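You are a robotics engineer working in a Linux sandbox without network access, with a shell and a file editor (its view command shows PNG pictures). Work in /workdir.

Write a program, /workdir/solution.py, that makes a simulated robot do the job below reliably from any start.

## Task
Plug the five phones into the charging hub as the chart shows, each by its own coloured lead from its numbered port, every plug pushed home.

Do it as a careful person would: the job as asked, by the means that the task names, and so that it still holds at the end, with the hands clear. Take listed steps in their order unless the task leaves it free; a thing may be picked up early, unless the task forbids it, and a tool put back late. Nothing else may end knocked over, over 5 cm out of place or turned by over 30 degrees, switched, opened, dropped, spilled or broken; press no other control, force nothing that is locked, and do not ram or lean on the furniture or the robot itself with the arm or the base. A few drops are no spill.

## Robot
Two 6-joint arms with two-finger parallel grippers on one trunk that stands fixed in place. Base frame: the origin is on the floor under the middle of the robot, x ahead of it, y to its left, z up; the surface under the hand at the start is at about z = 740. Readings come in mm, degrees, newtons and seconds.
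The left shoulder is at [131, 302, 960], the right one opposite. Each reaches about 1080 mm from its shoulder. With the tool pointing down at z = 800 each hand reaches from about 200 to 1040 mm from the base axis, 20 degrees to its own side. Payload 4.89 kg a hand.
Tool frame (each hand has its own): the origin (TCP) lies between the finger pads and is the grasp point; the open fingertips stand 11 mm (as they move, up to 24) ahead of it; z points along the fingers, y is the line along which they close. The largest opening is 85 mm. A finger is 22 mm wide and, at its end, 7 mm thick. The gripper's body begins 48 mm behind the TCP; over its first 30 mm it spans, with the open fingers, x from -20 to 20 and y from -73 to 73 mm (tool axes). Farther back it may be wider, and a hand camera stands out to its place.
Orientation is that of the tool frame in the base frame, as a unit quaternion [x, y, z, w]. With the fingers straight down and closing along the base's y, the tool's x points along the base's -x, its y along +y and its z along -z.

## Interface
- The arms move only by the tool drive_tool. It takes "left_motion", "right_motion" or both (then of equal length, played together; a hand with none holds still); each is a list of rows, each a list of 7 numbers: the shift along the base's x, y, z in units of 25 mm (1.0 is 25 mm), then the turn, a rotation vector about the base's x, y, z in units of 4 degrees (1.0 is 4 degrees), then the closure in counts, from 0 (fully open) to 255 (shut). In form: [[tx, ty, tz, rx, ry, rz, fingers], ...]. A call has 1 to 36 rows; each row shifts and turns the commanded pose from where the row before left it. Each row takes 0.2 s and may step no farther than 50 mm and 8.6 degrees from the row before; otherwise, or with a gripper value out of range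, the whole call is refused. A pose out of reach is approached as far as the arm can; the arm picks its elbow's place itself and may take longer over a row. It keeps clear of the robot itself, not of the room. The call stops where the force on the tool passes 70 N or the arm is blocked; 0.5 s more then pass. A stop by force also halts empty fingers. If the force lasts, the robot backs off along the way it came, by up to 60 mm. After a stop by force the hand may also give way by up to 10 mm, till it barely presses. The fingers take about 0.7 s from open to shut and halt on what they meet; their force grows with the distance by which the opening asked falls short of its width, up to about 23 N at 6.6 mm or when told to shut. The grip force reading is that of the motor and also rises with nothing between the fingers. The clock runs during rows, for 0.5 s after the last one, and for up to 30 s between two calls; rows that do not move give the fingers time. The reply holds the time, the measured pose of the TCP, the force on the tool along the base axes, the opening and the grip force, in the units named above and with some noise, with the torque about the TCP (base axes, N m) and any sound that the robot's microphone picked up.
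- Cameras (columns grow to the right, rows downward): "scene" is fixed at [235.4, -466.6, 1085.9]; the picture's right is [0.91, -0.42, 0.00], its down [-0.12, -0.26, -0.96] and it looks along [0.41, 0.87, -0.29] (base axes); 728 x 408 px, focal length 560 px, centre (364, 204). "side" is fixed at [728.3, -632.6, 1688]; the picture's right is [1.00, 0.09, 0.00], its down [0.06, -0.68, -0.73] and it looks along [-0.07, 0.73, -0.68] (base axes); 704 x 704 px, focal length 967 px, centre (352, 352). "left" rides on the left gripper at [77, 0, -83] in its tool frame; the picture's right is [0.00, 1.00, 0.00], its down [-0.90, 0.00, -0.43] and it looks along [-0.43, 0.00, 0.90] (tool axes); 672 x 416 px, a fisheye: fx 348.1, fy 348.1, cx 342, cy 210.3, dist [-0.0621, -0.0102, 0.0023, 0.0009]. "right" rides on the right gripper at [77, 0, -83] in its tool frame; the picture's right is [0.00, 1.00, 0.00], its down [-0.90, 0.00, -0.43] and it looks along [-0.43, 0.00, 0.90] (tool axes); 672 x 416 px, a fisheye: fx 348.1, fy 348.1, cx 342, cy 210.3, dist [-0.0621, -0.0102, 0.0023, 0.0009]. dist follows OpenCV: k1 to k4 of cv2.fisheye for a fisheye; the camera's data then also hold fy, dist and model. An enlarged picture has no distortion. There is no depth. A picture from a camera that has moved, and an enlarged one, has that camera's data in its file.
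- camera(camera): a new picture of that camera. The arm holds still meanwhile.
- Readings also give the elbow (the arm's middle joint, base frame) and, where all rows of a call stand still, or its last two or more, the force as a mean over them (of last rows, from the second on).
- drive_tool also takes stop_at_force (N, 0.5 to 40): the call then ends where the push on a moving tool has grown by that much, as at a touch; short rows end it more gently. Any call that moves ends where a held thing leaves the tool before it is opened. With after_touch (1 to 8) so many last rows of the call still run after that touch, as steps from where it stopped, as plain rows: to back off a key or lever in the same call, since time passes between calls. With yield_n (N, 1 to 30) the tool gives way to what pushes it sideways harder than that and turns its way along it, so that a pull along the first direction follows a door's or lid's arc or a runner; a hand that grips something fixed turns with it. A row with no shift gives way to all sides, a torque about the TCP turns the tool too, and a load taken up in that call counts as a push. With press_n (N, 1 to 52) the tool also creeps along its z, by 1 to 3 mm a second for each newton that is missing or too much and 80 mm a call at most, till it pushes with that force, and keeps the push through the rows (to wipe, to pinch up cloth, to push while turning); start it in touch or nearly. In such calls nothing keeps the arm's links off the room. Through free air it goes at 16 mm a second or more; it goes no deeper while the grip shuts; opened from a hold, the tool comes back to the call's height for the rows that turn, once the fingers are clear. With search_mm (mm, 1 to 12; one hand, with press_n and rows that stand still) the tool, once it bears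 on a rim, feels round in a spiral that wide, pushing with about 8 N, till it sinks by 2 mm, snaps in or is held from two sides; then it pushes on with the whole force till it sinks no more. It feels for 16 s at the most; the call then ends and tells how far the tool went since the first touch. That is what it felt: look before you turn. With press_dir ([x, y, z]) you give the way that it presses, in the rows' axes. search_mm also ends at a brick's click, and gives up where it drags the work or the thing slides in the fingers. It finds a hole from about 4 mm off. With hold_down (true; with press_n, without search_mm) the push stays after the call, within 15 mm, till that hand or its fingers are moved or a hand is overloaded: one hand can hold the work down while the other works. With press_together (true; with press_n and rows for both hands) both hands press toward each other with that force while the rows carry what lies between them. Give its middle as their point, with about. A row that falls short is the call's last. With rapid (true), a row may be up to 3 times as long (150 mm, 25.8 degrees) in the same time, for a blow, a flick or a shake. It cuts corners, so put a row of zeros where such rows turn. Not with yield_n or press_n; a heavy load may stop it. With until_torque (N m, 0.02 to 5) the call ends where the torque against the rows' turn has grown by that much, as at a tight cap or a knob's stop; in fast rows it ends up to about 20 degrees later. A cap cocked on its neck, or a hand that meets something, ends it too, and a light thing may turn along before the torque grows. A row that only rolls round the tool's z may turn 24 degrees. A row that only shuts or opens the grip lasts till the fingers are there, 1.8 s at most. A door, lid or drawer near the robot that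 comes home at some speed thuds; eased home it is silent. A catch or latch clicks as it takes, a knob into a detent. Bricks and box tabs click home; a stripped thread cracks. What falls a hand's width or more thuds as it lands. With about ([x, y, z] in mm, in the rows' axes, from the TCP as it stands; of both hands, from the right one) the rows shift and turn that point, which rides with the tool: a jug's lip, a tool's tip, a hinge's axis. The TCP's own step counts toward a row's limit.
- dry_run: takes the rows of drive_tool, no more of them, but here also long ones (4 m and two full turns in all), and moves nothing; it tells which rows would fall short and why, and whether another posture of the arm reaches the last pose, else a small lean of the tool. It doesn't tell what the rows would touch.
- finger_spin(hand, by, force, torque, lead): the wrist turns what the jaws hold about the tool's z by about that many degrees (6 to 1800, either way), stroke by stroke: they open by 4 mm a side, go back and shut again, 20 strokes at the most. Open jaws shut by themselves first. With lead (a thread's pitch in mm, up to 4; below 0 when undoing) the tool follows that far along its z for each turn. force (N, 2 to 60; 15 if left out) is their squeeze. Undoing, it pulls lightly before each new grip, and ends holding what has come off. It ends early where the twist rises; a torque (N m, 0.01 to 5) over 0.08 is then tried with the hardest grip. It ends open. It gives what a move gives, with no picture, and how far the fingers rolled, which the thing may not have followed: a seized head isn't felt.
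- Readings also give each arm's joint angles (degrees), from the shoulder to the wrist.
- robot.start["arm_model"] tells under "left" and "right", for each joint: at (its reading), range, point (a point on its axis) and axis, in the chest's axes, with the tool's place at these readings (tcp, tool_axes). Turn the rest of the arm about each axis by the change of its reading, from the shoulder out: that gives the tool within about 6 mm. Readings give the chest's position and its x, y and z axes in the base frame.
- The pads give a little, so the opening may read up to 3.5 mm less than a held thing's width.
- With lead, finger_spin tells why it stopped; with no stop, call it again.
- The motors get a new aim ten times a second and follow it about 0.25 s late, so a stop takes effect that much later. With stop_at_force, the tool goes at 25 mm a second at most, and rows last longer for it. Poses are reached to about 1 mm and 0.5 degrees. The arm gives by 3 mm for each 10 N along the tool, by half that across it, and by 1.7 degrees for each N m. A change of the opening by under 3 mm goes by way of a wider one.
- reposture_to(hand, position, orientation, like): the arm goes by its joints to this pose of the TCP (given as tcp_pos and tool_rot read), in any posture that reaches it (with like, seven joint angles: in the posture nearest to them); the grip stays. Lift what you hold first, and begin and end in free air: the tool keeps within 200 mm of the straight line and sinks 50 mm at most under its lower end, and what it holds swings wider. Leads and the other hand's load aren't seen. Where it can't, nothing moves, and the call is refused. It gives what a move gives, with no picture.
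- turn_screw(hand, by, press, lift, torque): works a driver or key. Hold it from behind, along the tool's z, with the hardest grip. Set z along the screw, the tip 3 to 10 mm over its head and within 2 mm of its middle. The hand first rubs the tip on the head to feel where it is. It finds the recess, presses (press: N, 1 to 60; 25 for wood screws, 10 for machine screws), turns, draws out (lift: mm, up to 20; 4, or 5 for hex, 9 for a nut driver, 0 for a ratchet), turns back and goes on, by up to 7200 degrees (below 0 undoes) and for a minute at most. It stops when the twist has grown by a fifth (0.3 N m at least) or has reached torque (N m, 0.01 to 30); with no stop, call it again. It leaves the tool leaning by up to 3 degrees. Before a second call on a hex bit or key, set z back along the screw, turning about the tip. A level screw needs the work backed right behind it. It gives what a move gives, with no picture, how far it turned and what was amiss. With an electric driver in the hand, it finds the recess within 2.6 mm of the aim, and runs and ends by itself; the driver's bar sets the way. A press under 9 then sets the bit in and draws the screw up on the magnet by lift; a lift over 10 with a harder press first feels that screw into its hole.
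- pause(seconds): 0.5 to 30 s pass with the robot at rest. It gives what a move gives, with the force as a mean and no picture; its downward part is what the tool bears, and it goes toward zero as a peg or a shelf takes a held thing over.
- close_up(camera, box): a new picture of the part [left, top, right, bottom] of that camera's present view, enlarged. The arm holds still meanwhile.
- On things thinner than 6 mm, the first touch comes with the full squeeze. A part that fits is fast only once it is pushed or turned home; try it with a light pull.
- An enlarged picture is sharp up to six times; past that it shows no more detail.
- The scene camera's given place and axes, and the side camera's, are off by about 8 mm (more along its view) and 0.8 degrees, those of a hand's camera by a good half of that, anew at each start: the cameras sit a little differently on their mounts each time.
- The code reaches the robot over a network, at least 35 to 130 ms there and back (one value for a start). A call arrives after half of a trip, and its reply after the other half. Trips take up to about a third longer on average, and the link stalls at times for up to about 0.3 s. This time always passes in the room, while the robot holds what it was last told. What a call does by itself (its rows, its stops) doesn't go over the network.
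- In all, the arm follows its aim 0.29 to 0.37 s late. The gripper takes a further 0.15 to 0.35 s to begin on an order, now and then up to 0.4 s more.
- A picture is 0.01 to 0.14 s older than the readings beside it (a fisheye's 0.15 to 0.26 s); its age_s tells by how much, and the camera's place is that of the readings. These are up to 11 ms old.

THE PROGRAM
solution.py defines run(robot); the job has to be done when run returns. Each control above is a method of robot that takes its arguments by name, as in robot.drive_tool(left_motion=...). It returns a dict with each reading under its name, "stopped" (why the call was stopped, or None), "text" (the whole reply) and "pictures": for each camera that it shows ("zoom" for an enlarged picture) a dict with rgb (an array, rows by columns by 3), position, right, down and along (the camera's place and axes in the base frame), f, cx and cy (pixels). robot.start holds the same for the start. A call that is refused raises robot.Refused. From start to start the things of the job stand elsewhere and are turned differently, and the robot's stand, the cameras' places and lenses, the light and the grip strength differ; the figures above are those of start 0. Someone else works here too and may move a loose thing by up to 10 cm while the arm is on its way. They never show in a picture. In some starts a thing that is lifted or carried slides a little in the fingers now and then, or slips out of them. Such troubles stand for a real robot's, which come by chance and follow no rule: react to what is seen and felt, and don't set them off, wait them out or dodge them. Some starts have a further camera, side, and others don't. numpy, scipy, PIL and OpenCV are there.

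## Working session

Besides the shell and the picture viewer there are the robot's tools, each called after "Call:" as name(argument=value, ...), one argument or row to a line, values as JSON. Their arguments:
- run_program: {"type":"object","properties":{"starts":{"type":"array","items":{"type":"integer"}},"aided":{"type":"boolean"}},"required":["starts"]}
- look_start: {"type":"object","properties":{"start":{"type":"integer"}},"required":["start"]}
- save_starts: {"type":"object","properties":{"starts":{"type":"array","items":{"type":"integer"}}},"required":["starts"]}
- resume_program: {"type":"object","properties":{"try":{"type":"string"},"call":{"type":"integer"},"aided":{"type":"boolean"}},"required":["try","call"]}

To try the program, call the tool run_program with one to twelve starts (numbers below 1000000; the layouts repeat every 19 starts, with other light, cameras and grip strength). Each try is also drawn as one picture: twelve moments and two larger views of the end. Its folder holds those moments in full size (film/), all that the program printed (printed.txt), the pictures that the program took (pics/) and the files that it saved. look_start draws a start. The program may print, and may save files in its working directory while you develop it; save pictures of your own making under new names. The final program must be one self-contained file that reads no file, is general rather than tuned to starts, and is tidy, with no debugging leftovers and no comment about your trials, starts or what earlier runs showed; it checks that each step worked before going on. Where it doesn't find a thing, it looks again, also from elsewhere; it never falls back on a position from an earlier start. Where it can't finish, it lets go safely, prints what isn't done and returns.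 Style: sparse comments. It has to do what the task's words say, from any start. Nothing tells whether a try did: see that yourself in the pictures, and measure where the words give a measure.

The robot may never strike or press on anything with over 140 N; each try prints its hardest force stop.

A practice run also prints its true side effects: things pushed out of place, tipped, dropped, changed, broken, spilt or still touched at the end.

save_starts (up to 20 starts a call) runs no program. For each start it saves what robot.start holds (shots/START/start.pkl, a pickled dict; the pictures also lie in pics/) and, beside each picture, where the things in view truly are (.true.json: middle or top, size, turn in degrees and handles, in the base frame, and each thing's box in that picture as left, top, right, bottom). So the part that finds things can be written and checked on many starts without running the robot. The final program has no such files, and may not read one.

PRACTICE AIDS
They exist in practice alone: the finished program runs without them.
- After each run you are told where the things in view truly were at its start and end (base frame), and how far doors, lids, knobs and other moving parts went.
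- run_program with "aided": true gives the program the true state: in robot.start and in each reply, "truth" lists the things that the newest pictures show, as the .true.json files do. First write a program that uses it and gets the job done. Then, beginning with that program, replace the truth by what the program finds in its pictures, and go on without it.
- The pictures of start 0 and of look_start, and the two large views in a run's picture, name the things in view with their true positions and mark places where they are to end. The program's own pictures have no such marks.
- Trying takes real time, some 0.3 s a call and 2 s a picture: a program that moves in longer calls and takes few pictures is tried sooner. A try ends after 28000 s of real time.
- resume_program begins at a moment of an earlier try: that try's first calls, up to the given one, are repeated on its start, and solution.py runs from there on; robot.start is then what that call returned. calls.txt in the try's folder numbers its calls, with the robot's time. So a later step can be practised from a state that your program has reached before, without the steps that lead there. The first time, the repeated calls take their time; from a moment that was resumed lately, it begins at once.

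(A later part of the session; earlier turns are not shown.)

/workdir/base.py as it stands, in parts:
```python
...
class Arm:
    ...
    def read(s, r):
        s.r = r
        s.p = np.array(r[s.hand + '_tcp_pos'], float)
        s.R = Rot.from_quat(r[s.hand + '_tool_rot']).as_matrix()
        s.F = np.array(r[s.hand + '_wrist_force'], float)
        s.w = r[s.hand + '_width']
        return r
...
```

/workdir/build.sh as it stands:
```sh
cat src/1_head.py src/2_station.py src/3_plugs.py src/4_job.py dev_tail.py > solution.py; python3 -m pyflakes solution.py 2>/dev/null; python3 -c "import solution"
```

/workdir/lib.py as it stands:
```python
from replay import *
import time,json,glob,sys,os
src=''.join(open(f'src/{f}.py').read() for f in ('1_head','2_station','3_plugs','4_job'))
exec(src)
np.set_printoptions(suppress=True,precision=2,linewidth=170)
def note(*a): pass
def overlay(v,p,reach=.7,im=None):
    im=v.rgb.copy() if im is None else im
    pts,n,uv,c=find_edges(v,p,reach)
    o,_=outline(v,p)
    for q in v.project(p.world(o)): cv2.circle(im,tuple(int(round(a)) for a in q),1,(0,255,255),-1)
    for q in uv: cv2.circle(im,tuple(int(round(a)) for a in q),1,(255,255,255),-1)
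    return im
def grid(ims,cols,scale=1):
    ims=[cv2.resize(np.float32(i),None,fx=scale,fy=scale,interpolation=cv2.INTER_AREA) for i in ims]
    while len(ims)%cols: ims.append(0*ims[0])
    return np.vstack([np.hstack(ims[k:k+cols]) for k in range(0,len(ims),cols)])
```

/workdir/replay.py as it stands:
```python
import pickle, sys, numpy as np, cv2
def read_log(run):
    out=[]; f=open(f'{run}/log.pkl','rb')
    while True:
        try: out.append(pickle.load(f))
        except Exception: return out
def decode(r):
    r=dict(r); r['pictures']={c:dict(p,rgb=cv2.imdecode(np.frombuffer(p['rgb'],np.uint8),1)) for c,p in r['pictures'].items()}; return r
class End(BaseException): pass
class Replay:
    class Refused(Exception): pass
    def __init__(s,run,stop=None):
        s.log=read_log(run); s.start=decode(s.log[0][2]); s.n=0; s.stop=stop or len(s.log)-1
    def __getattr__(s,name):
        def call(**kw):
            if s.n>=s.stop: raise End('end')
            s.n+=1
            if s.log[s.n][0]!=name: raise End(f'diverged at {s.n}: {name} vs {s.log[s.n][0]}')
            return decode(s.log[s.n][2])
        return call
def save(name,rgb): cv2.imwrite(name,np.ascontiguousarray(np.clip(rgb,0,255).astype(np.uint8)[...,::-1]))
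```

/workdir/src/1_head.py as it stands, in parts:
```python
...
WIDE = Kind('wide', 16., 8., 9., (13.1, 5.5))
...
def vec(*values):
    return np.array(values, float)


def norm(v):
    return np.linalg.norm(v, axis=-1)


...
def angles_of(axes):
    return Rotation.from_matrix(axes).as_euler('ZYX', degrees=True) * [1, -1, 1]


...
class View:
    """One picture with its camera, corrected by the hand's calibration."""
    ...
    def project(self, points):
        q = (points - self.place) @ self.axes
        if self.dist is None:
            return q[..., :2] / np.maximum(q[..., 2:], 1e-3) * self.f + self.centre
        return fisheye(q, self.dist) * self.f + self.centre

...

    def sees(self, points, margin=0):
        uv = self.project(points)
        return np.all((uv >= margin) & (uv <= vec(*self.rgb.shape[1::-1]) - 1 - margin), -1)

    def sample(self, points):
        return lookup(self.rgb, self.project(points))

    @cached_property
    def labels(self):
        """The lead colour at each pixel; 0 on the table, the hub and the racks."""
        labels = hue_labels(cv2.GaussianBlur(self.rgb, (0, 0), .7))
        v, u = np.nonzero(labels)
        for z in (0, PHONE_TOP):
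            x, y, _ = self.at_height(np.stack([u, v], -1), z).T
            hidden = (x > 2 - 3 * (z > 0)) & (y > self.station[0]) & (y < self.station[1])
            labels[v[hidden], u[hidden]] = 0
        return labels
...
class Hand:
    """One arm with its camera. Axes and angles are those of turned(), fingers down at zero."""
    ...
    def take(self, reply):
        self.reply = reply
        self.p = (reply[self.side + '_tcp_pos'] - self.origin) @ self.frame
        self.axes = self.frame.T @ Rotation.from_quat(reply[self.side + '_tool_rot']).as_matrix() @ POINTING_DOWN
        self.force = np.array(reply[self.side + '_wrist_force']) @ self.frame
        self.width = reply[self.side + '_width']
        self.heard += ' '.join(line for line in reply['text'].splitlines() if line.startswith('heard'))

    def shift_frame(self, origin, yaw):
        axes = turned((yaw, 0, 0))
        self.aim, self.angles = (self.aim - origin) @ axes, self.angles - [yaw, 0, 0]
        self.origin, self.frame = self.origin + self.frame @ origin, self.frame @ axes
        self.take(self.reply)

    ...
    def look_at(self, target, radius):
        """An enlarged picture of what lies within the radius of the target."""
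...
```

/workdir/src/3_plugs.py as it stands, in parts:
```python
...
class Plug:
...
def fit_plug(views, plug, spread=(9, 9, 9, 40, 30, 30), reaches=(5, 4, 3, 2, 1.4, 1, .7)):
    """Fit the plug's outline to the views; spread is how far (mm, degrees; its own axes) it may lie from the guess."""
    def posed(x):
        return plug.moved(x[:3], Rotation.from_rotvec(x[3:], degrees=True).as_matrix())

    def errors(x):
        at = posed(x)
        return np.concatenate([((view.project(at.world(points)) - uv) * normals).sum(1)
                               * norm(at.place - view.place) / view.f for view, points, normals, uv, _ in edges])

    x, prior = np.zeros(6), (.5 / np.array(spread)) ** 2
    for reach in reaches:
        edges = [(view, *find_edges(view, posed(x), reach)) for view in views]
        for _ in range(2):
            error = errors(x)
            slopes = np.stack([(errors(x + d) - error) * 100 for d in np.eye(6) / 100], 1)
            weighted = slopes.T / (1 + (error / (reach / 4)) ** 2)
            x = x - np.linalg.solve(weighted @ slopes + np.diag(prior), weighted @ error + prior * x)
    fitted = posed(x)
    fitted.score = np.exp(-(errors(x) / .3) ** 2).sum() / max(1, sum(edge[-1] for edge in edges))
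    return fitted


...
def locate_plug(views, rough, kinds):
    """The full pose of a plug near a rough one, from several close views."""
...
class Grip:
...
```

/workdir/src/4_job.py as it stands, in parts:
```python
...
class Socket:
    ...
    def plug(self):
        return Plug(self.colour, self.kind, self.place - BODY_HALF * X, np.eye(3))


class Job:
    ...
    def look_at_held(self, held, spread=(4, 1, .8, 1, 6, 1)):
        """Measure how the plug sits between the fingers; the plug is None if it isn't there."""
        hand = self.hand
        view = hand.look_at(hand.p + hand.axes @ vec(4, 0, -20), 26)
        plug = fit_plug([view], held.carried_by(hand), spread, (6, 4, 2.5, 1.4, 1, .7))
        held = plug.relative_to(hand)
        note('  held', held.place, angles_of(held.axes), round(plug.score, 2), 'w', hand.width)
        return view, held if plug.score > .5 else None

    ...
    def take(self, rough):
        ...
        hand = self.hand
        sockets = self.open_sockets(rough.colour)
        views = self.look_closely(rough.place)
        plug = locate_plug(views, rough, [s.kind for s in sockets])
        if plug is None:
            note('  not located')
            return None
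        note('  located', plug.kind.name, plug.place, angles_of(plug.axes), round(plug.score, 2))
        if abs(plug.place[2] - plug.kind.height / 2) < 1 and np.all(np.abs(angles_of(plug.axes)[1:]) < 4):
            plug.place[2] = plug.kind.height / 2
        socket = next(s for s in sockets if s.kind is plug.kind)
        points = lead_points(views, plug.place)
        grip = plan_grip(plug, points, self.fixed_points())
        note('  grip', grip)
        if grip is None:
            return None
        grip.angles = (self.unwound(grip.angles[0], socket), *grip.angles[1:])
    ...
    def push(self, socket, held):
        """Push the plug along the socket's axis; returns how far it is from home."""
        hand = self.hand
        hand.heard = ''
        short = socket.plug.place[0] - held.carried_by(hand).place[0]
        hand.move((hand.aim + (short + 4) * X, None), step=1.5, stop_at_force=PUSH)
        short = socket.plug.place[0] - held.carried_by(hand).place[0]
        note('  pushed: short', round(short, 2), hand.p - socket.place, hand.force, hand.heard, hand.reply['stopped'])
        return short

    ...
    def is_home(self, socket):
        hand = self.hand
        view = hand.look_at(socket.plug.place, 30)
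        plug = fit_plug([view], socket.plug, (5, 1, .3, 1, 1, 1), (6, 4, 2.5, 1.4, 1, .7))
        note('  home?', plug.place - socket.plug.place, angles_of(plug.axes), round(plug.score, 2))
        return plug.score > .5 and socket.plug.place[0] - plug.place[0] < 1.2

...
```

View /workdir/v/a.png

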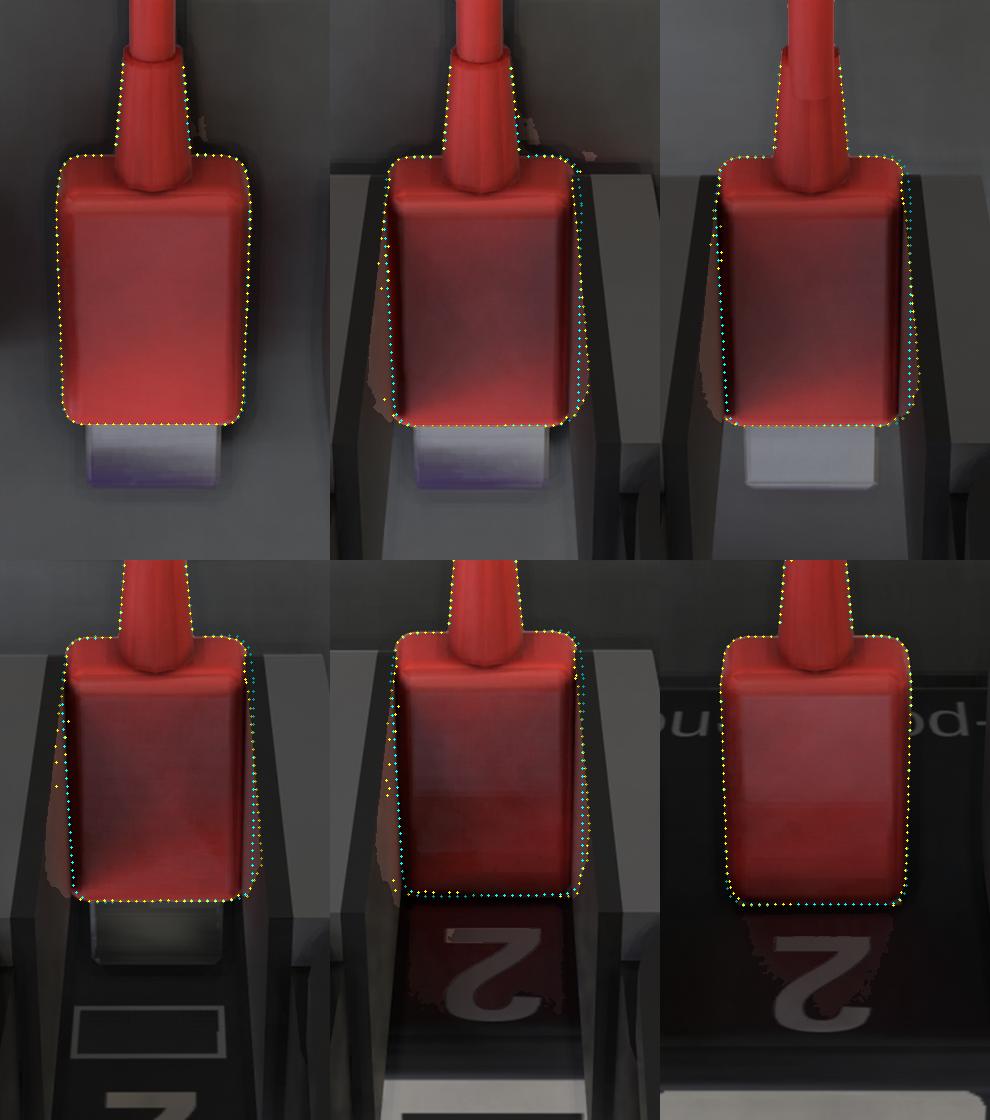

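```bash
cd /workdir && cat > t3.py <<'E'
from lib import *
ims=[]
for run in ('007_start0',):
    log=read_log('runs/'+run)
    for k,(n,kw,r) in enumerate(log[:182]):
        if n=='close_up' and kw['box'][2]-kw['box'][0]<175 and k>29:
            ims.append(decode(r)['pictures']['zoom']['rgb']); print(k,kw,r['pictures']['zoom'].get('age_s'))
    save('v/a.png',grid([ims[3*i+j][:,120:552] for j in (1,2) for i in range(5)],5,.62))
E
python3 t3.py
```

```text
44 {'camera': 'left', 'box': [271, 207, 403, 339]} 0.192
47 {'camera': 'left', 'box': [271, 207, 403, 339]} 0.215
54 {'camera': 'left', 'box': [264, 192, 415, 344]} 0.19
73 {'camera': 'left', 'box': [271, 207, 403, 339]} 0.196
76 {'camera': 'left', 'box': [271, 207, 403, 339]} 0.206
84 {'camera': 'left', 'box': [262, 190, 414, 342]} 0.2
104 {'camera': 'left', 'box': [271, 207, 403, 339]} 0.189
107 {'camera': 'left', 'box': [271, 207, 403, 339]} 0.201
115 {'camera': 'left', 'box': [262, 189, 415, 341]} 0.208
136 {'camera': 'left', 'box': [271, 207, 403, 339]} 0.217
139 {'camera': 'left', 'box': [271, 207, 403, 339]} 0.206
146 {'camera': 'left', 'box': [263, 186, 415, 338]} 0.21
165 {'camera': 'left', 'box': [271, 207, 403, 339]} 0.215
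168 {'camera': 'left', 'box': [271, 207, 403, 339]} 0.213
175 {'camera': 'left', 'box': [264, 184, 417, 337]} 0.194
```

View /workdir/v/a.png

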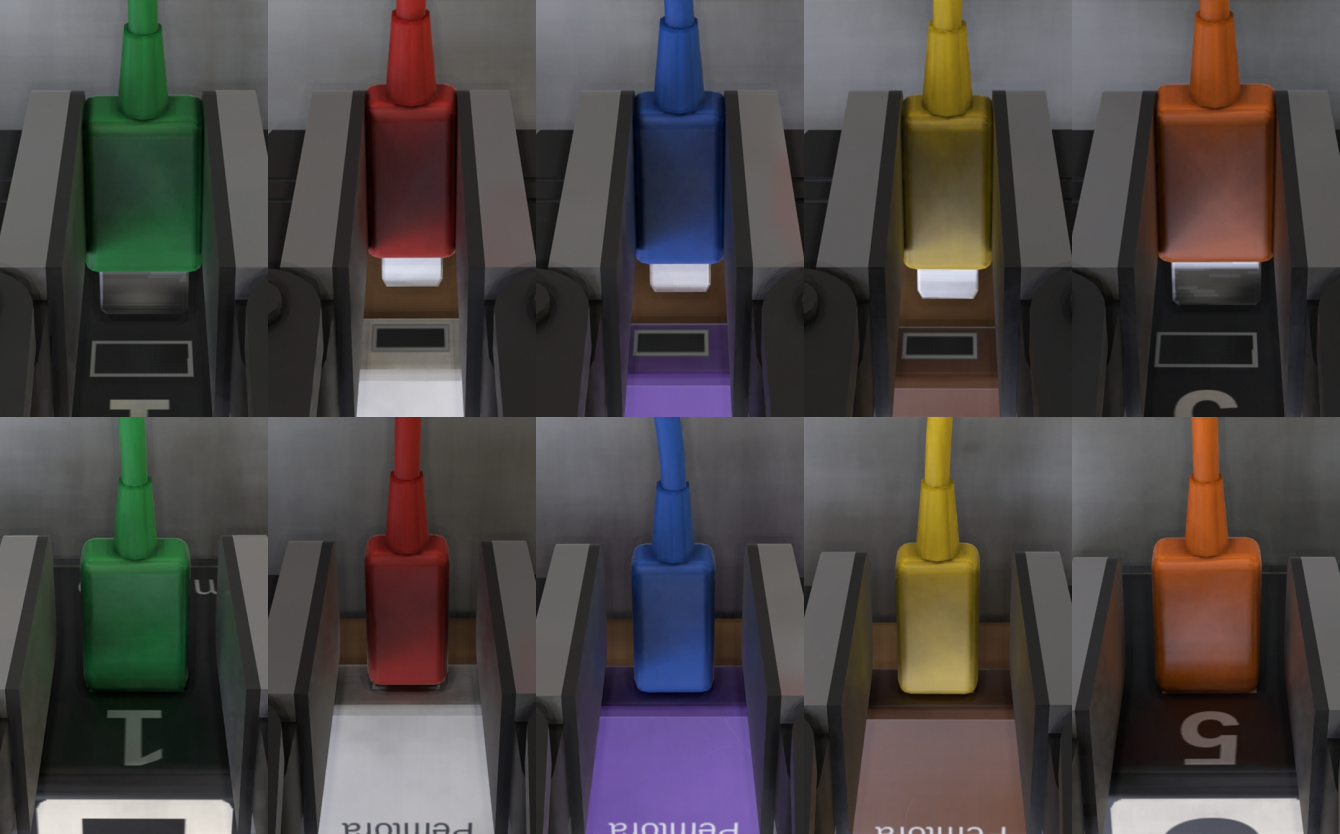

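```bash
cd /workdir && cat > t3.py <<'E'
from lib import *
log=read_log('runs/007_start0')
class R: start=decode(log[0][2])
h=Hand(R,'left'); h.shift_frame(vec(724.61,345.4,-.28),.08); h.mount=vec(2.04,4.36,-5.92,0.06,-0.17,-0.02); h.station=(-365,285)
vs=[]
for k,(n,kw,r) in enumerate(log[:45]):
    if n=='drive_tool': h.take(r)
    if n=='close_up' and k>29:
        p=decode(r)['pictures']['zoom']; v=View(p,h); vs.append(v)
        print(k,kw,v.f,v.centre,(h.axes.T@v.given_axes).round(3).tolist(), (v.given_place-h.p)@h.axes)
p=locate_plug(vs[:3],Plug('green',WIDE,vec(-98,28,5),np.eye(3)),[WIDE])
print(p.place,angles_of(p.axes),p.score)
ims=[]
for v in vs[:3]:
    q=fit_plug([v],p,(5,5,.1,5,.1,.1)); print(q.place,angles_of(q.axes),q.score)
    u=v.project(p.place).astype(int)
    import copy
    w=copy.copy(v); w.__dict__.pop('labels',None); w.rgb=cv2.resize(v.rgb[u[1]-110:u[1]+80,u[0]-70:u[0]+70],None,fx=3,fy=3); w.f=v.f*3; w.centre=(v.centre-[u[0]-70,u[1]-110]+.5)*3-.5
    ims.append(overlay(w,p))
save('v/a.png',grid(ims,3))
E
python3 t3.py
```

```text
31 {'camera': 'left', 'box': [222, 89, 460, 328]} 883.8 [339.  341.4] [[-0.001, 0.902, 0.432], [1.0, 0.0, 0.003], [0.002, 0.432, -0.902]] [-77.13  -0.37  82.69]
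33 {'camera': 'left', 'box': [110, 0, 357, 248]} 605.3 [641.  585.8] [[-0.001, 0.902, 0.432], [1.0, 0.0, 0.003], [0.002, 0.432, -0.902]] [-77.33  -0.57  82.79]
35 {'camera': 'left', 'box': [319, 0, 567, 248]} 620.5 [ 48.4 586. ] [[-0.001, 0.902, 0.432], [1.0, -0.0, 0.003], [0.003, 0.432, -0.902]] [-77.03  -0.57  82.69]
44 {'camera': 'left', 'box': [271, 207, 403, 339]} 1645.6 [362.  16.] [[-0.001, 0.903, 0.43], [1.0, 0.0, 0.001], [0.001, 0.43, -0.903]] [-76.82  -0.13  82.71]
[-96.73  30.28   3.93] [ 4.41  0.24 -4.79] 0.7216582143914944
[-96.61  30.46   3.91] [ 4.41  0.23 -0.82] 0.8613140917427509
[-96.88  30.24   3.93] [ 4.42  0.23 -4.69] 0.7744143725932736
[-96.68  30.3    3.92] [  4.42   0.24 -10.46] 0.7507916717186951
```

View /workdir/v/a.png

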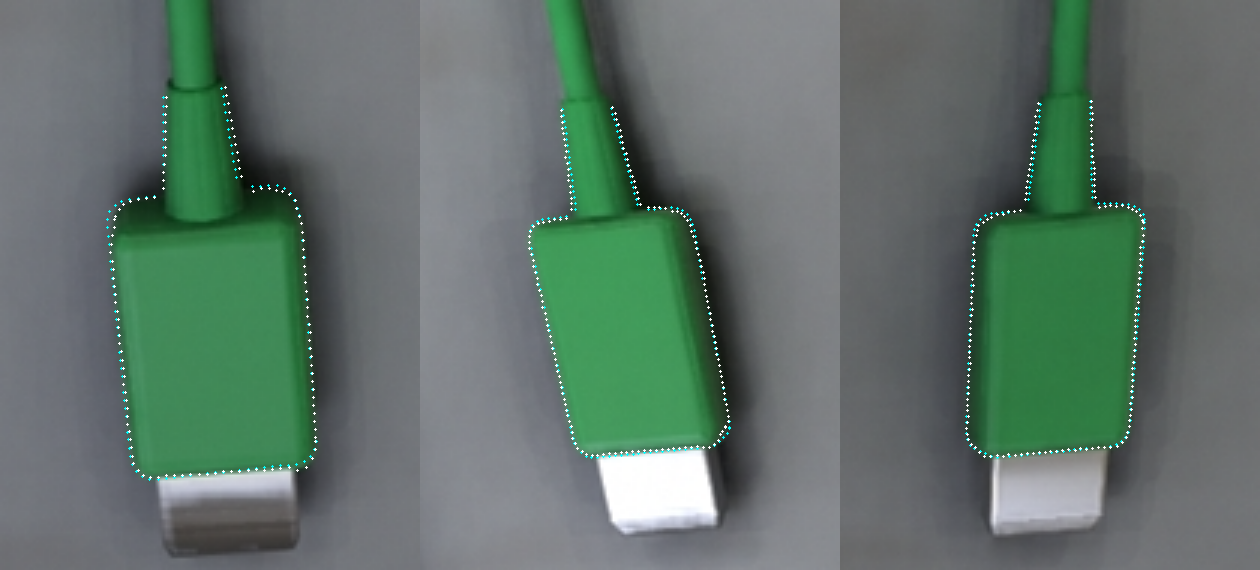

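```bash
cd /workdir && python3 - <<'E'
def sub(f,*pairs):
    s=open(f).read()
    for a,b in pairs:
        assert s.count(a)==1,(a,s.count(a))
        s=s.replace(a,b)
    open(f,'w').write(s)
open('ed.py','w').write('''def sub(f,*pairs):
    f='/workdir/src/'+f+'.py'; s=open(f).read()
    for a,b in pairs:
        assert s.count(a)==1,(a,s.count(a))
        s=s.replace(a,b)
    open(f,'w').write(s)
''')
sub('src/3_plugs.py',("    fitted.score = np.exp(-(errors(x) / .3) ** 2)","    blur = max(.3, 1.8 * norm(fitted.place - views[0].place) / views[0].f)\n    fitted.score = np.exp(-(errors(x) / blur) ** 2)"))
sub('src/4_job.py',
("np.all(np.abs(angles_of(plug.axes)[1:]) < 4)","np.all(np.abs(angles_of(plug.axes)[1:]) < [3, 12])"),
("        view = hand.look_at(hand.p + hand.axes @ vec(4, 0, -20), 26)\n","        view = hand.look_at(hand.p + hand.axes @ vec(4, 0, -20), 26).unmasked()\n"),
("        view = hand.look_at(socket.plug.place, 30)\n","        view = hand.look_at(socket.plug.place, 30).unmasked()\n"),
("(short + 4) * X","(short + 11) * X"))
sub('src/1_head.py',("    @cached_property\n    def labels","    def unmasked(self):\n        self.station = (0, 0)\n        return self\n\n    @cached_property\n    def labels"))
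E
sh build.sh; rm -rf runs/007*/pics
```

```text
(no output)
```

Call:
run_program(
  starts=[0,7,3,11,15,18],
)

```text
start 0: the program ran to its end; ended at 722 s after 469 calls; force stops 0; side effects: none; picture: runs/008_start0/film.png
truly, at the start (base frame, mm): red charging lead middle [545.0, 560.0, 742.0]; wide red plug middle [648.0, 531.0, 744.0], turned -85.0 degrees; narrow red plug middle [640.0, 606.0, 744.0], turned -85.0 degrees; green charging lead middle [531.0, 329.0, 742.0]; wide green plug middle [627.0, 375.0, 744.0], turned -86.0 degrees; narrow green plug middle [634.0, 299.0, 744.0], turned -86.0 degrees; blue charging lead middle [554.0, 290.0, 743.0]; wide blue plug middle [656.0, 259.0, 744.0], turned -86.0 degrees; narrow blue plug middle [650.0, 335.0, 744.0], turned -86.0 degrees; yellow charging lead middle [450.0, 245.0, 744.0]; wide yellow plug middle [535.0, 303.0, 745.0], turned -78.0 degrees; narrow yellow plug middle [558.0, 235.0, 744.0], turned -78.0 degrees; orange charging lead middle [547.0, -23.0, 742.0]; wide orange plug middle [619.0, 39.0, 744.0], turned -56.0 degrees; narrow orange plug middle [660.0, -25.0, 744.0], turned -56.0 degrees; spray pump middle [520.0, -80.0, 784.0], turned -90.0 degrees
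truly, at the end (base frame, mm): red charging lead middle [624.0, 486.0, 763.0]; wide red plug middle [712.0, 385.0, 776.0], turned -90.0 degrees; narrow red plug middle [711.0, 585.0, 776.0], turned -90.0 degrees; green charging lead middle [591.0, 321.0, 746.0]; wide green plug middle [694.0, 408.0, 744.0], turned -72.0 degrees; narrow green plug middle [670.0, 225.0, 744.0], turned -114.0 degrees; blue charging lead middle [572.0, 438.0, 751.0]; wide blue plug middle [561.0, 292.0, 745.0], turned -135.0 degrees; narrow blue plug middle [711.0, 505.0, 776.0], turned -90.0 degrees; yellow charging lead middle [632.0, 239.0, 762.0]; wide yellow plug middle [712.0, 345.0, 777.0], turned -90.0 degrees; narrow yellow plug middle [697.0, 109.0, 776.0], turned -102.0 degrees; orange charging lead middle [633.0, 151.0, 771.0]; wide orange plug middle [712.0, 265.0, 776.0], turned -90.0 degrees; narrow orange plug middle [711.0, 26.0, 776.0], turned -90.0 degrees; spray bottle middle [510.0, -253.0, 778.0], turned -90.0 degrees
Not done: ['blue lead in port 4'] {'yellow': 2, 'blue': 11} 722.3
wall 886 cpu 42 calls 469

start 7: the program ran to its end; ended at 679 s after 423 calls; force stops 0; side effects: none; picture: runs/008_start7/film.png
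truly, at the start (base frame, mm): red charging lead middle [672.0, 654.0, 742.0]; wide red plug middle [774.0, 620.0, 744.0], turned -88.0 degrees; narrow red plug middle [770.0, 696.0, 744.0], turned -88.0 degrees; green charging lead middle [608.0, 425.0, 744.0]; wide green plug middle [679.0, 506.0, 744.0], turned -61.0 degrees; narrow green plug middle [712.0, 439.0, 744.0], turned -63.0 degrees; blue charging lead middle [617.0, 338.0, 744.0]; wide blue plug middle [721.0, 308.0, 744.0], turned -84.0 degrees; narrow blue plug middle [710.0, 382.0, 744.0], turned -83.0 degrees; yellow charging lead middle [711.0, 172.0, 742.0]; wide yellow plug middle [810.0, 214.0, 744.0], turned -88.0 degrees; narrow yellow plug middle [811.0, 138.0, 744.0], turned -88.0 degrees; orange charging lead middle [639.0, 36.0, 742.0]; wide orange plug middle [711.0, 109.0, 744.0], turned -58.0 degrees; narrow orange plug middle [750.0, 44.0, 744.0], turned -58.0 degrees; spray pump middle [620.0, -30.0, 784.0], turned -90.0 degrees
truly, at the end (base frame, mm): red charging lead middle [724.0, 535.0, 764.0]; wide red plug middle [812.0, 435.0, 776.0], turned -90.0 degrees; narrow red plug middle [811.0, 635.0, 776.0], turned -90.0 degrees; green charging lead middle [707.0, 493.0, 753.0]; wide green plug middle [812.0, 475.0, 776.0], turned -90.0 degrees; narrow green plug middle [759.0, 566.0, 745.0], turned -40.0 degrees; blue charging lead middle [726.0, 452.0, 758.0]; wide blue plug middle [812.0, 355.0, 776.0], turned -90.0 degrees; narrow blue plug middle [811.0, 555.0, 776.0], turned -90.0 degrees; yellow charging lead middle [735.0, 276.0, 761.0]; wide yellow plug middle [812.0, 395.0, 776.0], turned -90.0 degrees; narrow yellow plug middle [811.0, 155.0, 776.0], turned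 -90.0 degrees; orange charging lead middle [734.0, 198.0, 760.0]; wide orange plug middle [812.0, 315.0, 776.0], turned -90.0 degrees; narrow orange plug middle [811.0, 75.0, 776.0], turned -90.0 degrees; spray bottle middle [610.0, -203.0, 778.0], turned -90.0 degrees
Not done: ['green lead in its phone'] {'green': 13} 679.0
wall 769 cpu 39 calls 423

start 3: the program ran to its end; ended at 832 s after 507 calls; force stops 0; side effects: none; picture: runs/008_start3/film.png
truly, at the start (base frame, mm): red charging lead middle [470.0, 434.0, 743.0]; wide red plug middle [573.0, 464.0, 745.0], turned -53.0 degrees; narrow red plug middle [527.0, 524.0, 744.0], turned -53.0 degrees; green charging lead middle [593.0, 451.0, 742.0]; wide green plug middle [700.0, 448.0, 744.0], turned -113.0 degrees; narrow green plug middle [670.0, 378.0, 744.0], turned -113.0 degrees; blue charging lead middle [562.0, 280.0, 742.0]; wide blue plug middle [645.0, 213.0, 744.0], turned -108.0 degrees; narrow blue plug middle [668.0, 286.0, 744.0], turned -108.0 degrees; yellow charging lead middle [489.0, 79.0, 742.0]; wide yellow plug middle [558.0, 161.0, 744.0], turned -61.0 degrees; narrow yellow plug middle [594.0, 94.0, 744.0], turned -61.0 degrees; orange charging lead middle [608.0, 82.0, 742.0]; wide orange plug middle [709.0, 123.0, 744.0], turned -130.0 degrees; narrow orange plug middle [660.0, 65.0, 744.0], turned -130.0 degrees; spray pump middle [520.0, -130.0, 784.0], turned -90.0 degrees
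truly, at the end (base frame, mm): red charging lead middle [625.0, 431.0, 760.0]; wide red plug middle [712.0, 335.0, 776.0], turned -90.0 degrees; narrow red plug middle [711.0, 535.0, 776.0], turned -90.0 degrees; green charging lead middle [627.0, 252.0, 761.0]; wide green plug middle [687.0, 400.0, 748.0], turned -43.0 degrees; narrow green plug middle [711.0, 135.0, 775.0], turned -90.0 degrees; blue charging lead middle [626.0, 356.0, 758.0]; wide blue plug middle [712.0, 255.0, 776.0], turned -90.0 degrees; narrow blue plug middle [711.0, 455.0, 776.0], turned -90.0 degrees; yellow charging lead middle [634.0, 176.0, 762.0]; wide yellow plug middle [712.0, 295.0, 776.0], turned -90.0 degrees; narrow yellow plug middle [711.0, 55.0, 776.0], turned -90.0 degrees; orange charging lead middle [645.0, 85.0, 761.0]; wide orange plug middle [712.0, 215.0, 776.0], turned -90.0 degrees; narrow orange plug middle [711.0, -25.0, 776.0], turned -90.0 degrees; spray bottle middle [510.0, -303.0, 778.0], turned -90.0 degrees
Not done: ['green lead in port 1'] {'green': 13} 832.1
wall 854 cpu 37 calls 507

start 11: the program ran to its end; ended at 803 s after 507 calls; force stops 0; side effects: none; picture: runs/008_start11/film.png
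truly, at the start (base frame, mm): red charging lead middle [504.0, 484.0, 743.0]; wide red plug middle [598.0, 433.0, 744.0], turned -98.0 degrees; narrow red plug middle [608.0, 508.0, 744.0], turned -98.0 degrees; green charging lead middle [585.0, 495.0, 742.0]; wide green plug middle [691.0, 504.0, 744.0], turned -106.0 degrees; narrow green plug middle [669.0, 431.0, 744.0], turned -106.0 degrees; blue charging lead middle [561.0, 261.0, 743.0]; wide blue plug middle [667.0, 301.0, 745.0], turned -56.0 degrees; narrow blue plug middle [609.0, 347.0, 744.0], turned -52.0 degrees; yellow charging lead middle [564.0, 240.0, 744.0]; wide yellow plug middle [684.0, 239.0, 744.0], turned -111.0 degrees; narrow yellow plug middle [623.0, 162.0, 744.0], turned -109.0 degrees; orange charging lead middle [561.0, 64.0, 742.0]; wide orange plug middle [666.0, 42.0, 744.0], turned -123.0 degrees; narrow orange plug middle [624.0, -21.0, 744.0], turned -123.0 degrees; spray pump middle [520.0, -80.0, 784.0], turned -90.0 degrees
truly, at the end (base frame, mm): red charging lead middle [626.0, 489.0, 760.0]; wide red plug middle [712.0, 385.0, 776.0], turned -90.0 degrees; narrow red plug middle [711.0, 585.0, 776.0], turned -90.0 degrees; green charging lead middle [583.0, 501.0, 746.0]; wide green plug middle [691.0, 471.0, 746.0], turned -109.0 degrees; narrow green plug middle [653.0, 498.0, 744.0], turned -75.0 degrees; blue charging lead middle [646.0, 433.0, 760.0]; wide blue plug middle [704.0, 406.0, 748.0], turned -16.0 degrees; narrow blue plug middle [690.0, 508.0, 776.0], turned -97.0 degrees; yellow charging lead middle [638.0, 232.0, 759.0]; wide yellow plug middle [711.0, 347.0, 777.0], turned -97.0 degrees; narrow yellow plug middle [711.0, 105.0, 776.0],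 turned -90.0 degrees; orange charging lead middle [633.0, 148.0, 757.0]; wide orange plug middle [712.0, 265.0, 776.0], turned -90.0 degrees; narrow orange plug middle [709.0, 27.0, 776.0], turned -96.0 degrees; spray bottle middle [510.0, -253.0, 778.0], turned -90.0 degrees
Not done: ['green lead in its phone', 'blue lead in port 4'] {'orange': 3, 'green': 5, 'blue': 4, 'red': 2} 803.0
wall 964 cpu 51 calls 507

start 15: the program ran to its end; ended at 886 s after 563 calls; force stops 0; side effects: none; picture: runs/008_start15/film.png
truly, at the start (base frame, mm): red charging lead middle [583.0, 584.0, 742.0]; wide red plug middle [690.0, 592.0, 744.0], turned -67.0 degrees; narrow red plug middle [657.0, 660.0, 744.0], turned -65.0 degrees; green charging lead middle [572.0, 503.0, 744.0]; wide green plug middle [674.0, 500.0, 744.0], turned -115.0 degrees; narrow green plug middle [654.0, 430.0, 744.0], turned -117.0 degrees; blue charging lead middle [514.0, 315.0, 742.0]; wide blue plug middle [620.0, 294.0, 744.0], turned -80.0 degrees; narrow blue plug middle [605.0, 369.0, 744.0], turned -80.0 degrees; yellow charging lead middle [526.0, 184.0, 742.0]; wide yellow plug middle [626.0, 225.0, 744.0], turned -89.0 degrees; narrow yellow plug middle [626.0, 149.0, 744.0], turned -89.0 degrees; orange charging lead middle [454.0, 109.0, 743.0]; wide orange plug middle [532.0, 182.0, 745.0], turned -68.0 degrees; narrow orange plug middle [560.0, 111.0, 744.0], turned -68.0 degrees; spray pump middle [520.0, -80.0, 784.0], turned -90.0 degrees
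truly, at the end (base frame, mm): red charging lead middle [537.0, 537.0, 743.0]; wide red plug middle [652.0, 569.0, 745.0], turned -58.0 degrees; narrow red plug middle [595.0, 588.0, 756.0], turned -89.0 degrees; green charging lead middle [634.0, 305.0, 762.0]; wide green plug middle [712.0, 425.0, 777.0], turned -90.0 degrees; narrow green plug middle [711.0, 185.0, 776.0], turned -90.0 degrees; blue charging lead middle [626.0, 404.0, 758.0]; wide blue plug middle [712.0, 305.0, 776.0], turned -90.0 degrees; narrow blue plug middle [711.0, 505.0, 776.0], turned -90.0 degrees; yellow charging lead middle [635.0, 226.0, 759.0]; wide yellow plug middle [712.0, 345.0, 777.0], turned -90.0 degrees; narrow yellow plug middle [711.0, 105.0, 776.0], turned -90.0 degrees; orange charging lead middle [635.0, 145.0, 760.0]; wide orange plug middle [712.0, 265.0, 776.0], turned -90.0 degrees; narrow orange plug middle [711.0, 25.0, 776.0], turned -90.0 degrees; spray bottle middle [510.0, -253.0, 778.0], turned -90.0 degrees
Not done: ['red lead in port 2'] {'orange': 1, 'red': 12} 885.9
wall 1008 cpu 39 calls 563

start 18: the program ran to its end; ended at 874 s after 556 calls; force stops 0; side effects: none; picture: runs/008_start18/film.png
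truly, at the start (base frame, mm): red charging lead middle [685.0, 526.0, 742.0]; wide red plug middle [792.0, 520.0, 744.0], turned -72.0 degrees; narrow red plug middle [768.0, 592.0, 744.0], turned -72.0 degrees; green charging lead middle [608.0, 380.0, 742.0]; wide green plug middle [715.0, 382.0, 744.0], turned -110.0 degrees; narrow green plug middle [688.0, 311.0, 744.0], turned -110.0 degrees; blue charging lead middle [686.0, 349.0, 744.0]; wide blue plug middle [781.0, 302.0, 744.0], turned -93.0 degrees; narrow blue plug middle [784.0, 378.0, 744.0], turned -93.0 degrees; yellow charging lead middle [684.0, 156.0, 742.0]; wide yellow plug middle [773.0, 216.0, 744.0], turned -77.0 degrees; narrow yellow plug middle [789.0, 142.0, 744.0], turned -77.0 degrees; orange charging lead middle [656.0, -17.0, 742.0]; wide orange plug middle [747.0, 36.0, 744.0], turned -78.0 degrees; narrow orange plug middle [762.0, -38.0, 744.0], turned -78.0 degrees; spray pump middle [620.0, -80.0, 784.0], turned -90.0 degrees
truly, at the end (base frame, mm): red charging lead middle [654.0, 524.0, 742.0]; wide red plug middle [789.0, 521.0, 744.0], turned -79.0 degrees; narrow red plug middle [694.0, 592.0, 745.0], turned -90.0 degrees; green charging lead middle [735.0, 305.0, 760.0]; wide green plug middle [812.0, 425.0, 776.0], turned -90.0 degrees; narrow green plug middle [811.0, 185.0, 776.0], turned -90.0 degrees; blue charging lead middle [727.0, 406.0, 757.0]; wide blue plug middle [812.0, 305.0, 776.0], turned -90.0 degrees; narrow blue plug middle [811.0, 505.0, 776.0], turned -90.0 degrees; yellow charging lead middle [735.0, 222.0, 760.0]; wide yellow plug middle [812.0, 345.0, 776.0], turned -90.0 degrees; narrow yellow plug middle [811.0, 105.0, 776.0], turned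 -90.0 degrees; orange charging lead middle [735.0, 147.0, 759.0]; wide orange plug middle [812.0, 265.0, 776.0], turned -90.0 degrees; narrow orange plug middle [811.0, 26.0, 776.0], turned -90.0 degrees; spray bottle middle [610.0, -253.0, 778.0], turned -90.0 degrees
Not done: ['red lead in port 2'] {'yellow': 4, 'green': 2, 'red': 7} 873.7
wall 952 cpu 45 calls 556
```

```bash
cd /workdir && cat > nv.sh <<'E'
# compact notes: nv.sh run [grep]
sed -e 's/np.float64//g; s/Grip(place=array(\(.*\)), angles=/\1/; s/\([0-9]\.[0-9]\)[0-9]*/\1/g; s/  */ /g; s/\[ /[/g; s/ \]/]/g; s/\.0\b//g; s/the push on the tool.*/F/' runs/$1/notes.txt | tr -d "'" | awk '/^take/{printf "\n"} /^survey/{s=$0; next} {printf "%s;", $0} END{print ""}'
E
sh nv.sh 008_start0 | cut -c1-900 | head -16
```

```text
hub 0.8 [725.4 344.2 0.] 0;calibrated [724.5 345.4 739.8] [0.1 -0. 0.] [1.9 4.3 -6 0 -0.1 -0];plan [(green, [-0.3, -160.1, 36]), (red, [0.5, 240.2, 36]), (yellow, [-0.3, -240.1, 36]), (blue, [0.4, 160.3, 36]), (orange, [-0.3, -320.2, 36])];
take green [-99. 29. 5.] t 45 call 29; located wide [-96.3 30.4 3.8] [4.4 0.3 0.8] 0.8; grip [-97.8, 30.3 , 0.]((4.4), (0.3), 0), opening=(26.1), shift=-1.5, cost=(0)); down [-1.6 -0.6 -0.5] [0. 0.8 0.4] None; width 16; guess [2 0. -20.9] [0. 0.2 0.]; held [1.9 0.6 -20.9] [-0.1 -0.4 -0] 0.9 w 16; held [1.1 0.4 -20.9] [-0 0.8 -0] 0.9 w 16; socket [-0 0.1 0.] 0.7; aligned [-0.2 0 0.2]; pushed: short 0 [-12.6 -0.4 21.5] [-0.4 0.9 0.6] heard: snap stopped in row 18 (left hand): the force on the tool changed by as much as was asked; the commanded pose now lies on the rows line, as far along as the tool got; eased [-0.4 0.9 0.6]; home? [0.5 0 -0.1] [0. 0.1 0.1] 0.8;
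take green [-91. -61. 5.] t 87.5 call 58; located narrow [-88.6 -62.9 3.2] [-2.6 -0.5 -3.5] 0.7; grip [-95.1, -62.6, 0.]((-2.6), (-0.5), 0), opening=(22.8), shift=-6.5, cost=(0.7)); down [1.3 0.7 0.9] [-0.2 0.2 -0.1] None; width 12.4; guess [6.4 -0. -20.8] [0. -0.3 0.]; held [6.3 0.4 -20.9] [-0 -2.2 -0] 0.9 w 12.4; held [6.3 0.4 -20.9] [0 -2.6 -0] 0.9 w 12.4; socket [0 0.2 0.] 0.6; aligned [-0.2 0.1 -0]; pushed: short -0.8 [-18.4 -0.6 20] [-2.5 -0.6 -0.4] heard: snap stopped in row 17 (left hand): the force on the tool changed by as much as was asked; the commanded pose now lies on the rows line, as far along as the tool got; eased [-2.5 -0.6 -0.4]; home? [0.7 -0.1 -0] [0 0 -0] 0.6;
take blue [-70. -10. 5.] t 131.3 call 88; located narrow [-69.2 -11.7 4.1] [7.3 -3.1 -6.4] 0.8; grip [-70.7, -11.9, 0.]((7.2), (-3.1), 0), opening=(23.1), shift=-1.5, cost=(0)); down [1.9 0.2 1] [0. 0.1 0.5] None; width 12.6; guess [0.8 -0. -21] [0. -0.3 0.]; held [0.6 0.6 -21] [-0.1 -1.1 -0] 0.9 w 12.6; held [0.9 0.6 -21] [-0 -1.6 -0] 0.9 w 12.6; socket [-0 0 -0.] 0.7; aligned [-0.8 -0.3 -0.4]; pushed: short -0.8 [-12.6 -0.6 20.8] [-0.8 -0.6 -0.8] heard: snap stopped in row 16 (left hand): the force on the tool changed by as much as was asked; the commanded pose now lies on the rows line, as far along as the tool got; eased [-0.8 -0.6 -0.8]; home? [0.7 -0 -0] [0 -0 -0] 0.8;
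take yellow [-140. -123. 5.] t 172 call 114; located narrow [-140.6 -121.6 3.2] [-6.2 -0 -0.1] 0.8; grip [-142.1, -121.5 , 0.]((-6.2), (-0), 0), opening=(22.4), shift=-1.5, cost=(0)); down [-0.3 0.4 -0.3] [0.6 -0.7 0.4] stopped in row 9 (left hand): the force on the tool changed by as much as was asked; the commanded pose now lies on the rows line, as far along as the tool got; width 12.4; guess [1.8 -0. -20.8] [0. -0.1 0.]; held [1.6 0.3 -20.8] [-0.1 -1.5 -0] 0.9 w 12.4; held [1.6 0.6 -20.8] [-0.1 -2.4 -0] 0.9 w 12.4; socket [-0.9 0.4 0.] 0.6; aligned [0.6 -0.1 -0.2]; pushed: short -1.4 [-13 -0.5 20.3] [-1.2 -0.3 0.7] heard: snap stopped in row 16 (left hand): the force on the tool changed by as much as was asked; the commanded pose now lies on the rows line, as far along as the tool got; eased [-1.2 -0.3 0.7]; home? [1.4 0.2 -0] [-0.1 0 0] 0.8;
take yellow [-105. -48. 5.] t 212.6 call 140; located wide [-103.9 -49.2 6] [51.3 -7.3 -5.3] 0.7; grip [-100.9 , -45.3, 5.9]((51.3), (-7.3), 0), opening=(26.6), shift=5, cost=(5.3)); down [0.3 0.9 -0.1] [-0.2 0.2 0.4] None; width 0.3;
take red [-83. 260. 5.] t 244 call 159; located narrow [-82 261.7 3.4] [4.6 0.2 -3.3] 0.8; grip [-83.5, 261.6, 0.]((4.6), (0.2), 0), opening=(22.8), shift=-1.5, cost=(0)); down [1 0.3 1.1] [-0.9 -0.3 -0.2] None; width 12.5; guess [2.2 0. -20.6] [0. -0.1 0.]; held [2.1 0.4 -20.6] [-0.1 -2.1 -0] 0.9 w 12.5; held [2.4 0.5 -20.6] [-0.1 -2.8 -0] 0.9 w 12.5; socket [-0.1 -0 0.] 0.6; aligned [-0.3 0.2 0.1]; pushed: short -0.9 [-14.4 -0.3 20.4] [-0.7 -0.5 -0.4] heard: snap stopped in row 16 (left hand): the force on the tool changed by as much as was asked; the commanded pose now lies on the rows line, as far along as the tool got; eased [-0.7 -0.5 -0.4]; home? [0.7 0 -0] [-0.1 0.1 0] 0.8;
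take red [-74. 185. 5.] t 285.5 call 189; located wide [-72.6 184.4 4] [0.6 0.9 -3] 0.8; grip [-74.1, 184.4, 0.]((0.6), (0.9), 0), opening=(26.3), shift=-1.5, cost=(0.4)); down [0.2 -0.7 -0.5] [-0.7 1. 2.9] None; width 16.1; guess [1.5 0. -20.8] [0. -0.7 0.]; held [1.6 0.3 -20.8] [-0 -1.6 -0] 0.8 w 16.1; held [1.3 0.5 -20.8] [-0 -0.1 -0.1] 0.9 w 16.1; socket [0.3 0.1 0.] 0.6; aligned [0.1 0 0]; pushed: short 0.4 [-13.9 -0.8 20.9] [-0.7 1.2 2.4] heard: snap stopped in row 16 (left hand): the force on the tool changed by as much as was asked; the commanded pose now lies on the rows line, as far along as the tool got; eased [-0.7 1.2 2.4]; home? [-0.1 -0.5 -0] [-0 0.1 0] 0.8;
take blue [-95. -115. 5.] t 327.8 call 216; located wide [-95.3 -113.6 3.8] [-61.5 0.6 -3.6] 0.7; grip [-101, -103, 0.]((-61.5), (0.6), 0), opening=(26.4), shift=-12, cost=(4.5)); down [-0 0.7 1.6] [0.4 0.6 -0.2] None; width 16; lay down [-182. -48.2 0.];
take orange [-106. -304. 5.] t 368.6 call 240; located wide [-105.1 -305.8 3.5] [33.5 -0. 0.4] 0.8; grip [-106.3, -306.6, 0.]((33.5), (-0), 0), opening=(26), shift=-1.5, cost=(0)); down [0.7 -1.7 0] [0.1 0.3 0.4] None; width 15.8; guess [1.2 -0. -20.5] [0. -0.4 0.]; held [1.1 0.6 -20.5] [0 -0.4 -0] 0.9 w 15.8; held [0.9 0.6 -20.5] [0.2 -0.6 -0.1] 0.9 w 15.8; socket [-0.2 0.2 0.] 0.6; aligned [0.7 0.2 0.1]; pushed: short -0.2 [-12.9 -0.9 20.7] [-1.5 0.1 -0.2] heard: snap stopped in row 18 (left hand): the force on the tool changed by as much as was asked; the commanded pose now lies on the rows line, as far along as the tool got; eased [-1.5 0.1 -0.2]; home? [0.2 -0.4 -0] [0 0.1 -0] 0.8;
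take orange [-88. -302. 5.] t 416.6 call 270; located narrow [-87.4 -303.8 3.4] [-41.7 -2.4 -2.8] 0.7; grip [-88.5, -302.8, 0.]((-41.6), (-2.4), 0), opening=(22.7), shift=-1.5, cost=(0)); down [0.8 -0.7 -0.3] [0. 0.4 -0.6] None; width 12.3; guess [0 -0. -21] [0. -0.5 0.]; held [0.4 0.5 -21] [-0 -1.8 -0] 0.9 w 12.3; held [0.5 0.6 -21.] [-0 -1.8 -0] 0.9 w 12.3; socket [-0.4 0.3 0.] 0.8; aligned [0.6 0.5 0.1]; pushed: short -1.2 [-11.9 -0.3 20.9] [-1. 0.6 -0.9] heard: snap stopped in row 15 (left hand): the force on the tool changed by as much as was asked; the commanded pose now lies on the rows line, as far along as the tool got; eased [-1. 0.6 -0.9]; home? [0.3 0.6 -0] [-0.3 -0.1 -0] 0.7;
take yellow [-205. -21. 5.] t 465.1 call 303; located wide [-206.8 -19.2 4] [96.9 -0.6 3.4] 0.7; grip [-200.7, -71.6, 0.](96.2, 0, 0), opening=14.6, shift=(-53), cost=(9.6)); down [-0.6 -0.6 0.5] [0.3 -0.2 -0.4] None; width 3; lay down [-273 -80.6 0.];
take yellow [-197. -87. 5.] t 507.9 call 326; located wide [-196.4 -89 3.9] [14.8 -0.5 -0.9] 0.8; grip [-197.8, -89.4, 0.]((14.8), (-0.5), 0), opening=(26.1), shift=-1.5, cost=(0)); down [-0.1 -1.1 -0.2] [-0.1 0.1 0.] None; width 16; guess [1.4 0. -21.6] [0. -0.5 0.]; held [1.4 0.5 -21.5] [-0 -0.2 -0] 0.9 w 16; held [1.9 0.7 -21.5] [0 0.4 -0.1] 0.9 w 16; socket [0.1 0.2 -0.] 0.7; aligned [-0 -0.2 0.2]; pushed: short -0.5 [-13.3 -0.1 22.5] [-1.6 -0.3 0.2] heard: snap stopped in row 18 (left hand): the force on the tool changed by as much as was asked; the commanded pose now lies on the rows line, as far along as the tool got; eased [-1.6 -0.3 0.2]; home? [0 0 -0] [-0 -0 -0] 0.8;
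take blue [-162. -51. 5.] t 551.2 call 354; located wide [-162.9 -52.9 3.6] [-45.6 -0.3 -2.2] 0.7; grip None;
take blue [-163. -51. 5.] t 568.7 call 366; located wide [-163.1 -52.9 3.5] [-45.6 -0.3 -1.7] 0.7; grip None;
take blue [-163. -51. 5.] t 586.4 call 378; located wide [-163 -52.9 3.9] [-45.5 -0.3 -2.4] 0.7; grip None;
```

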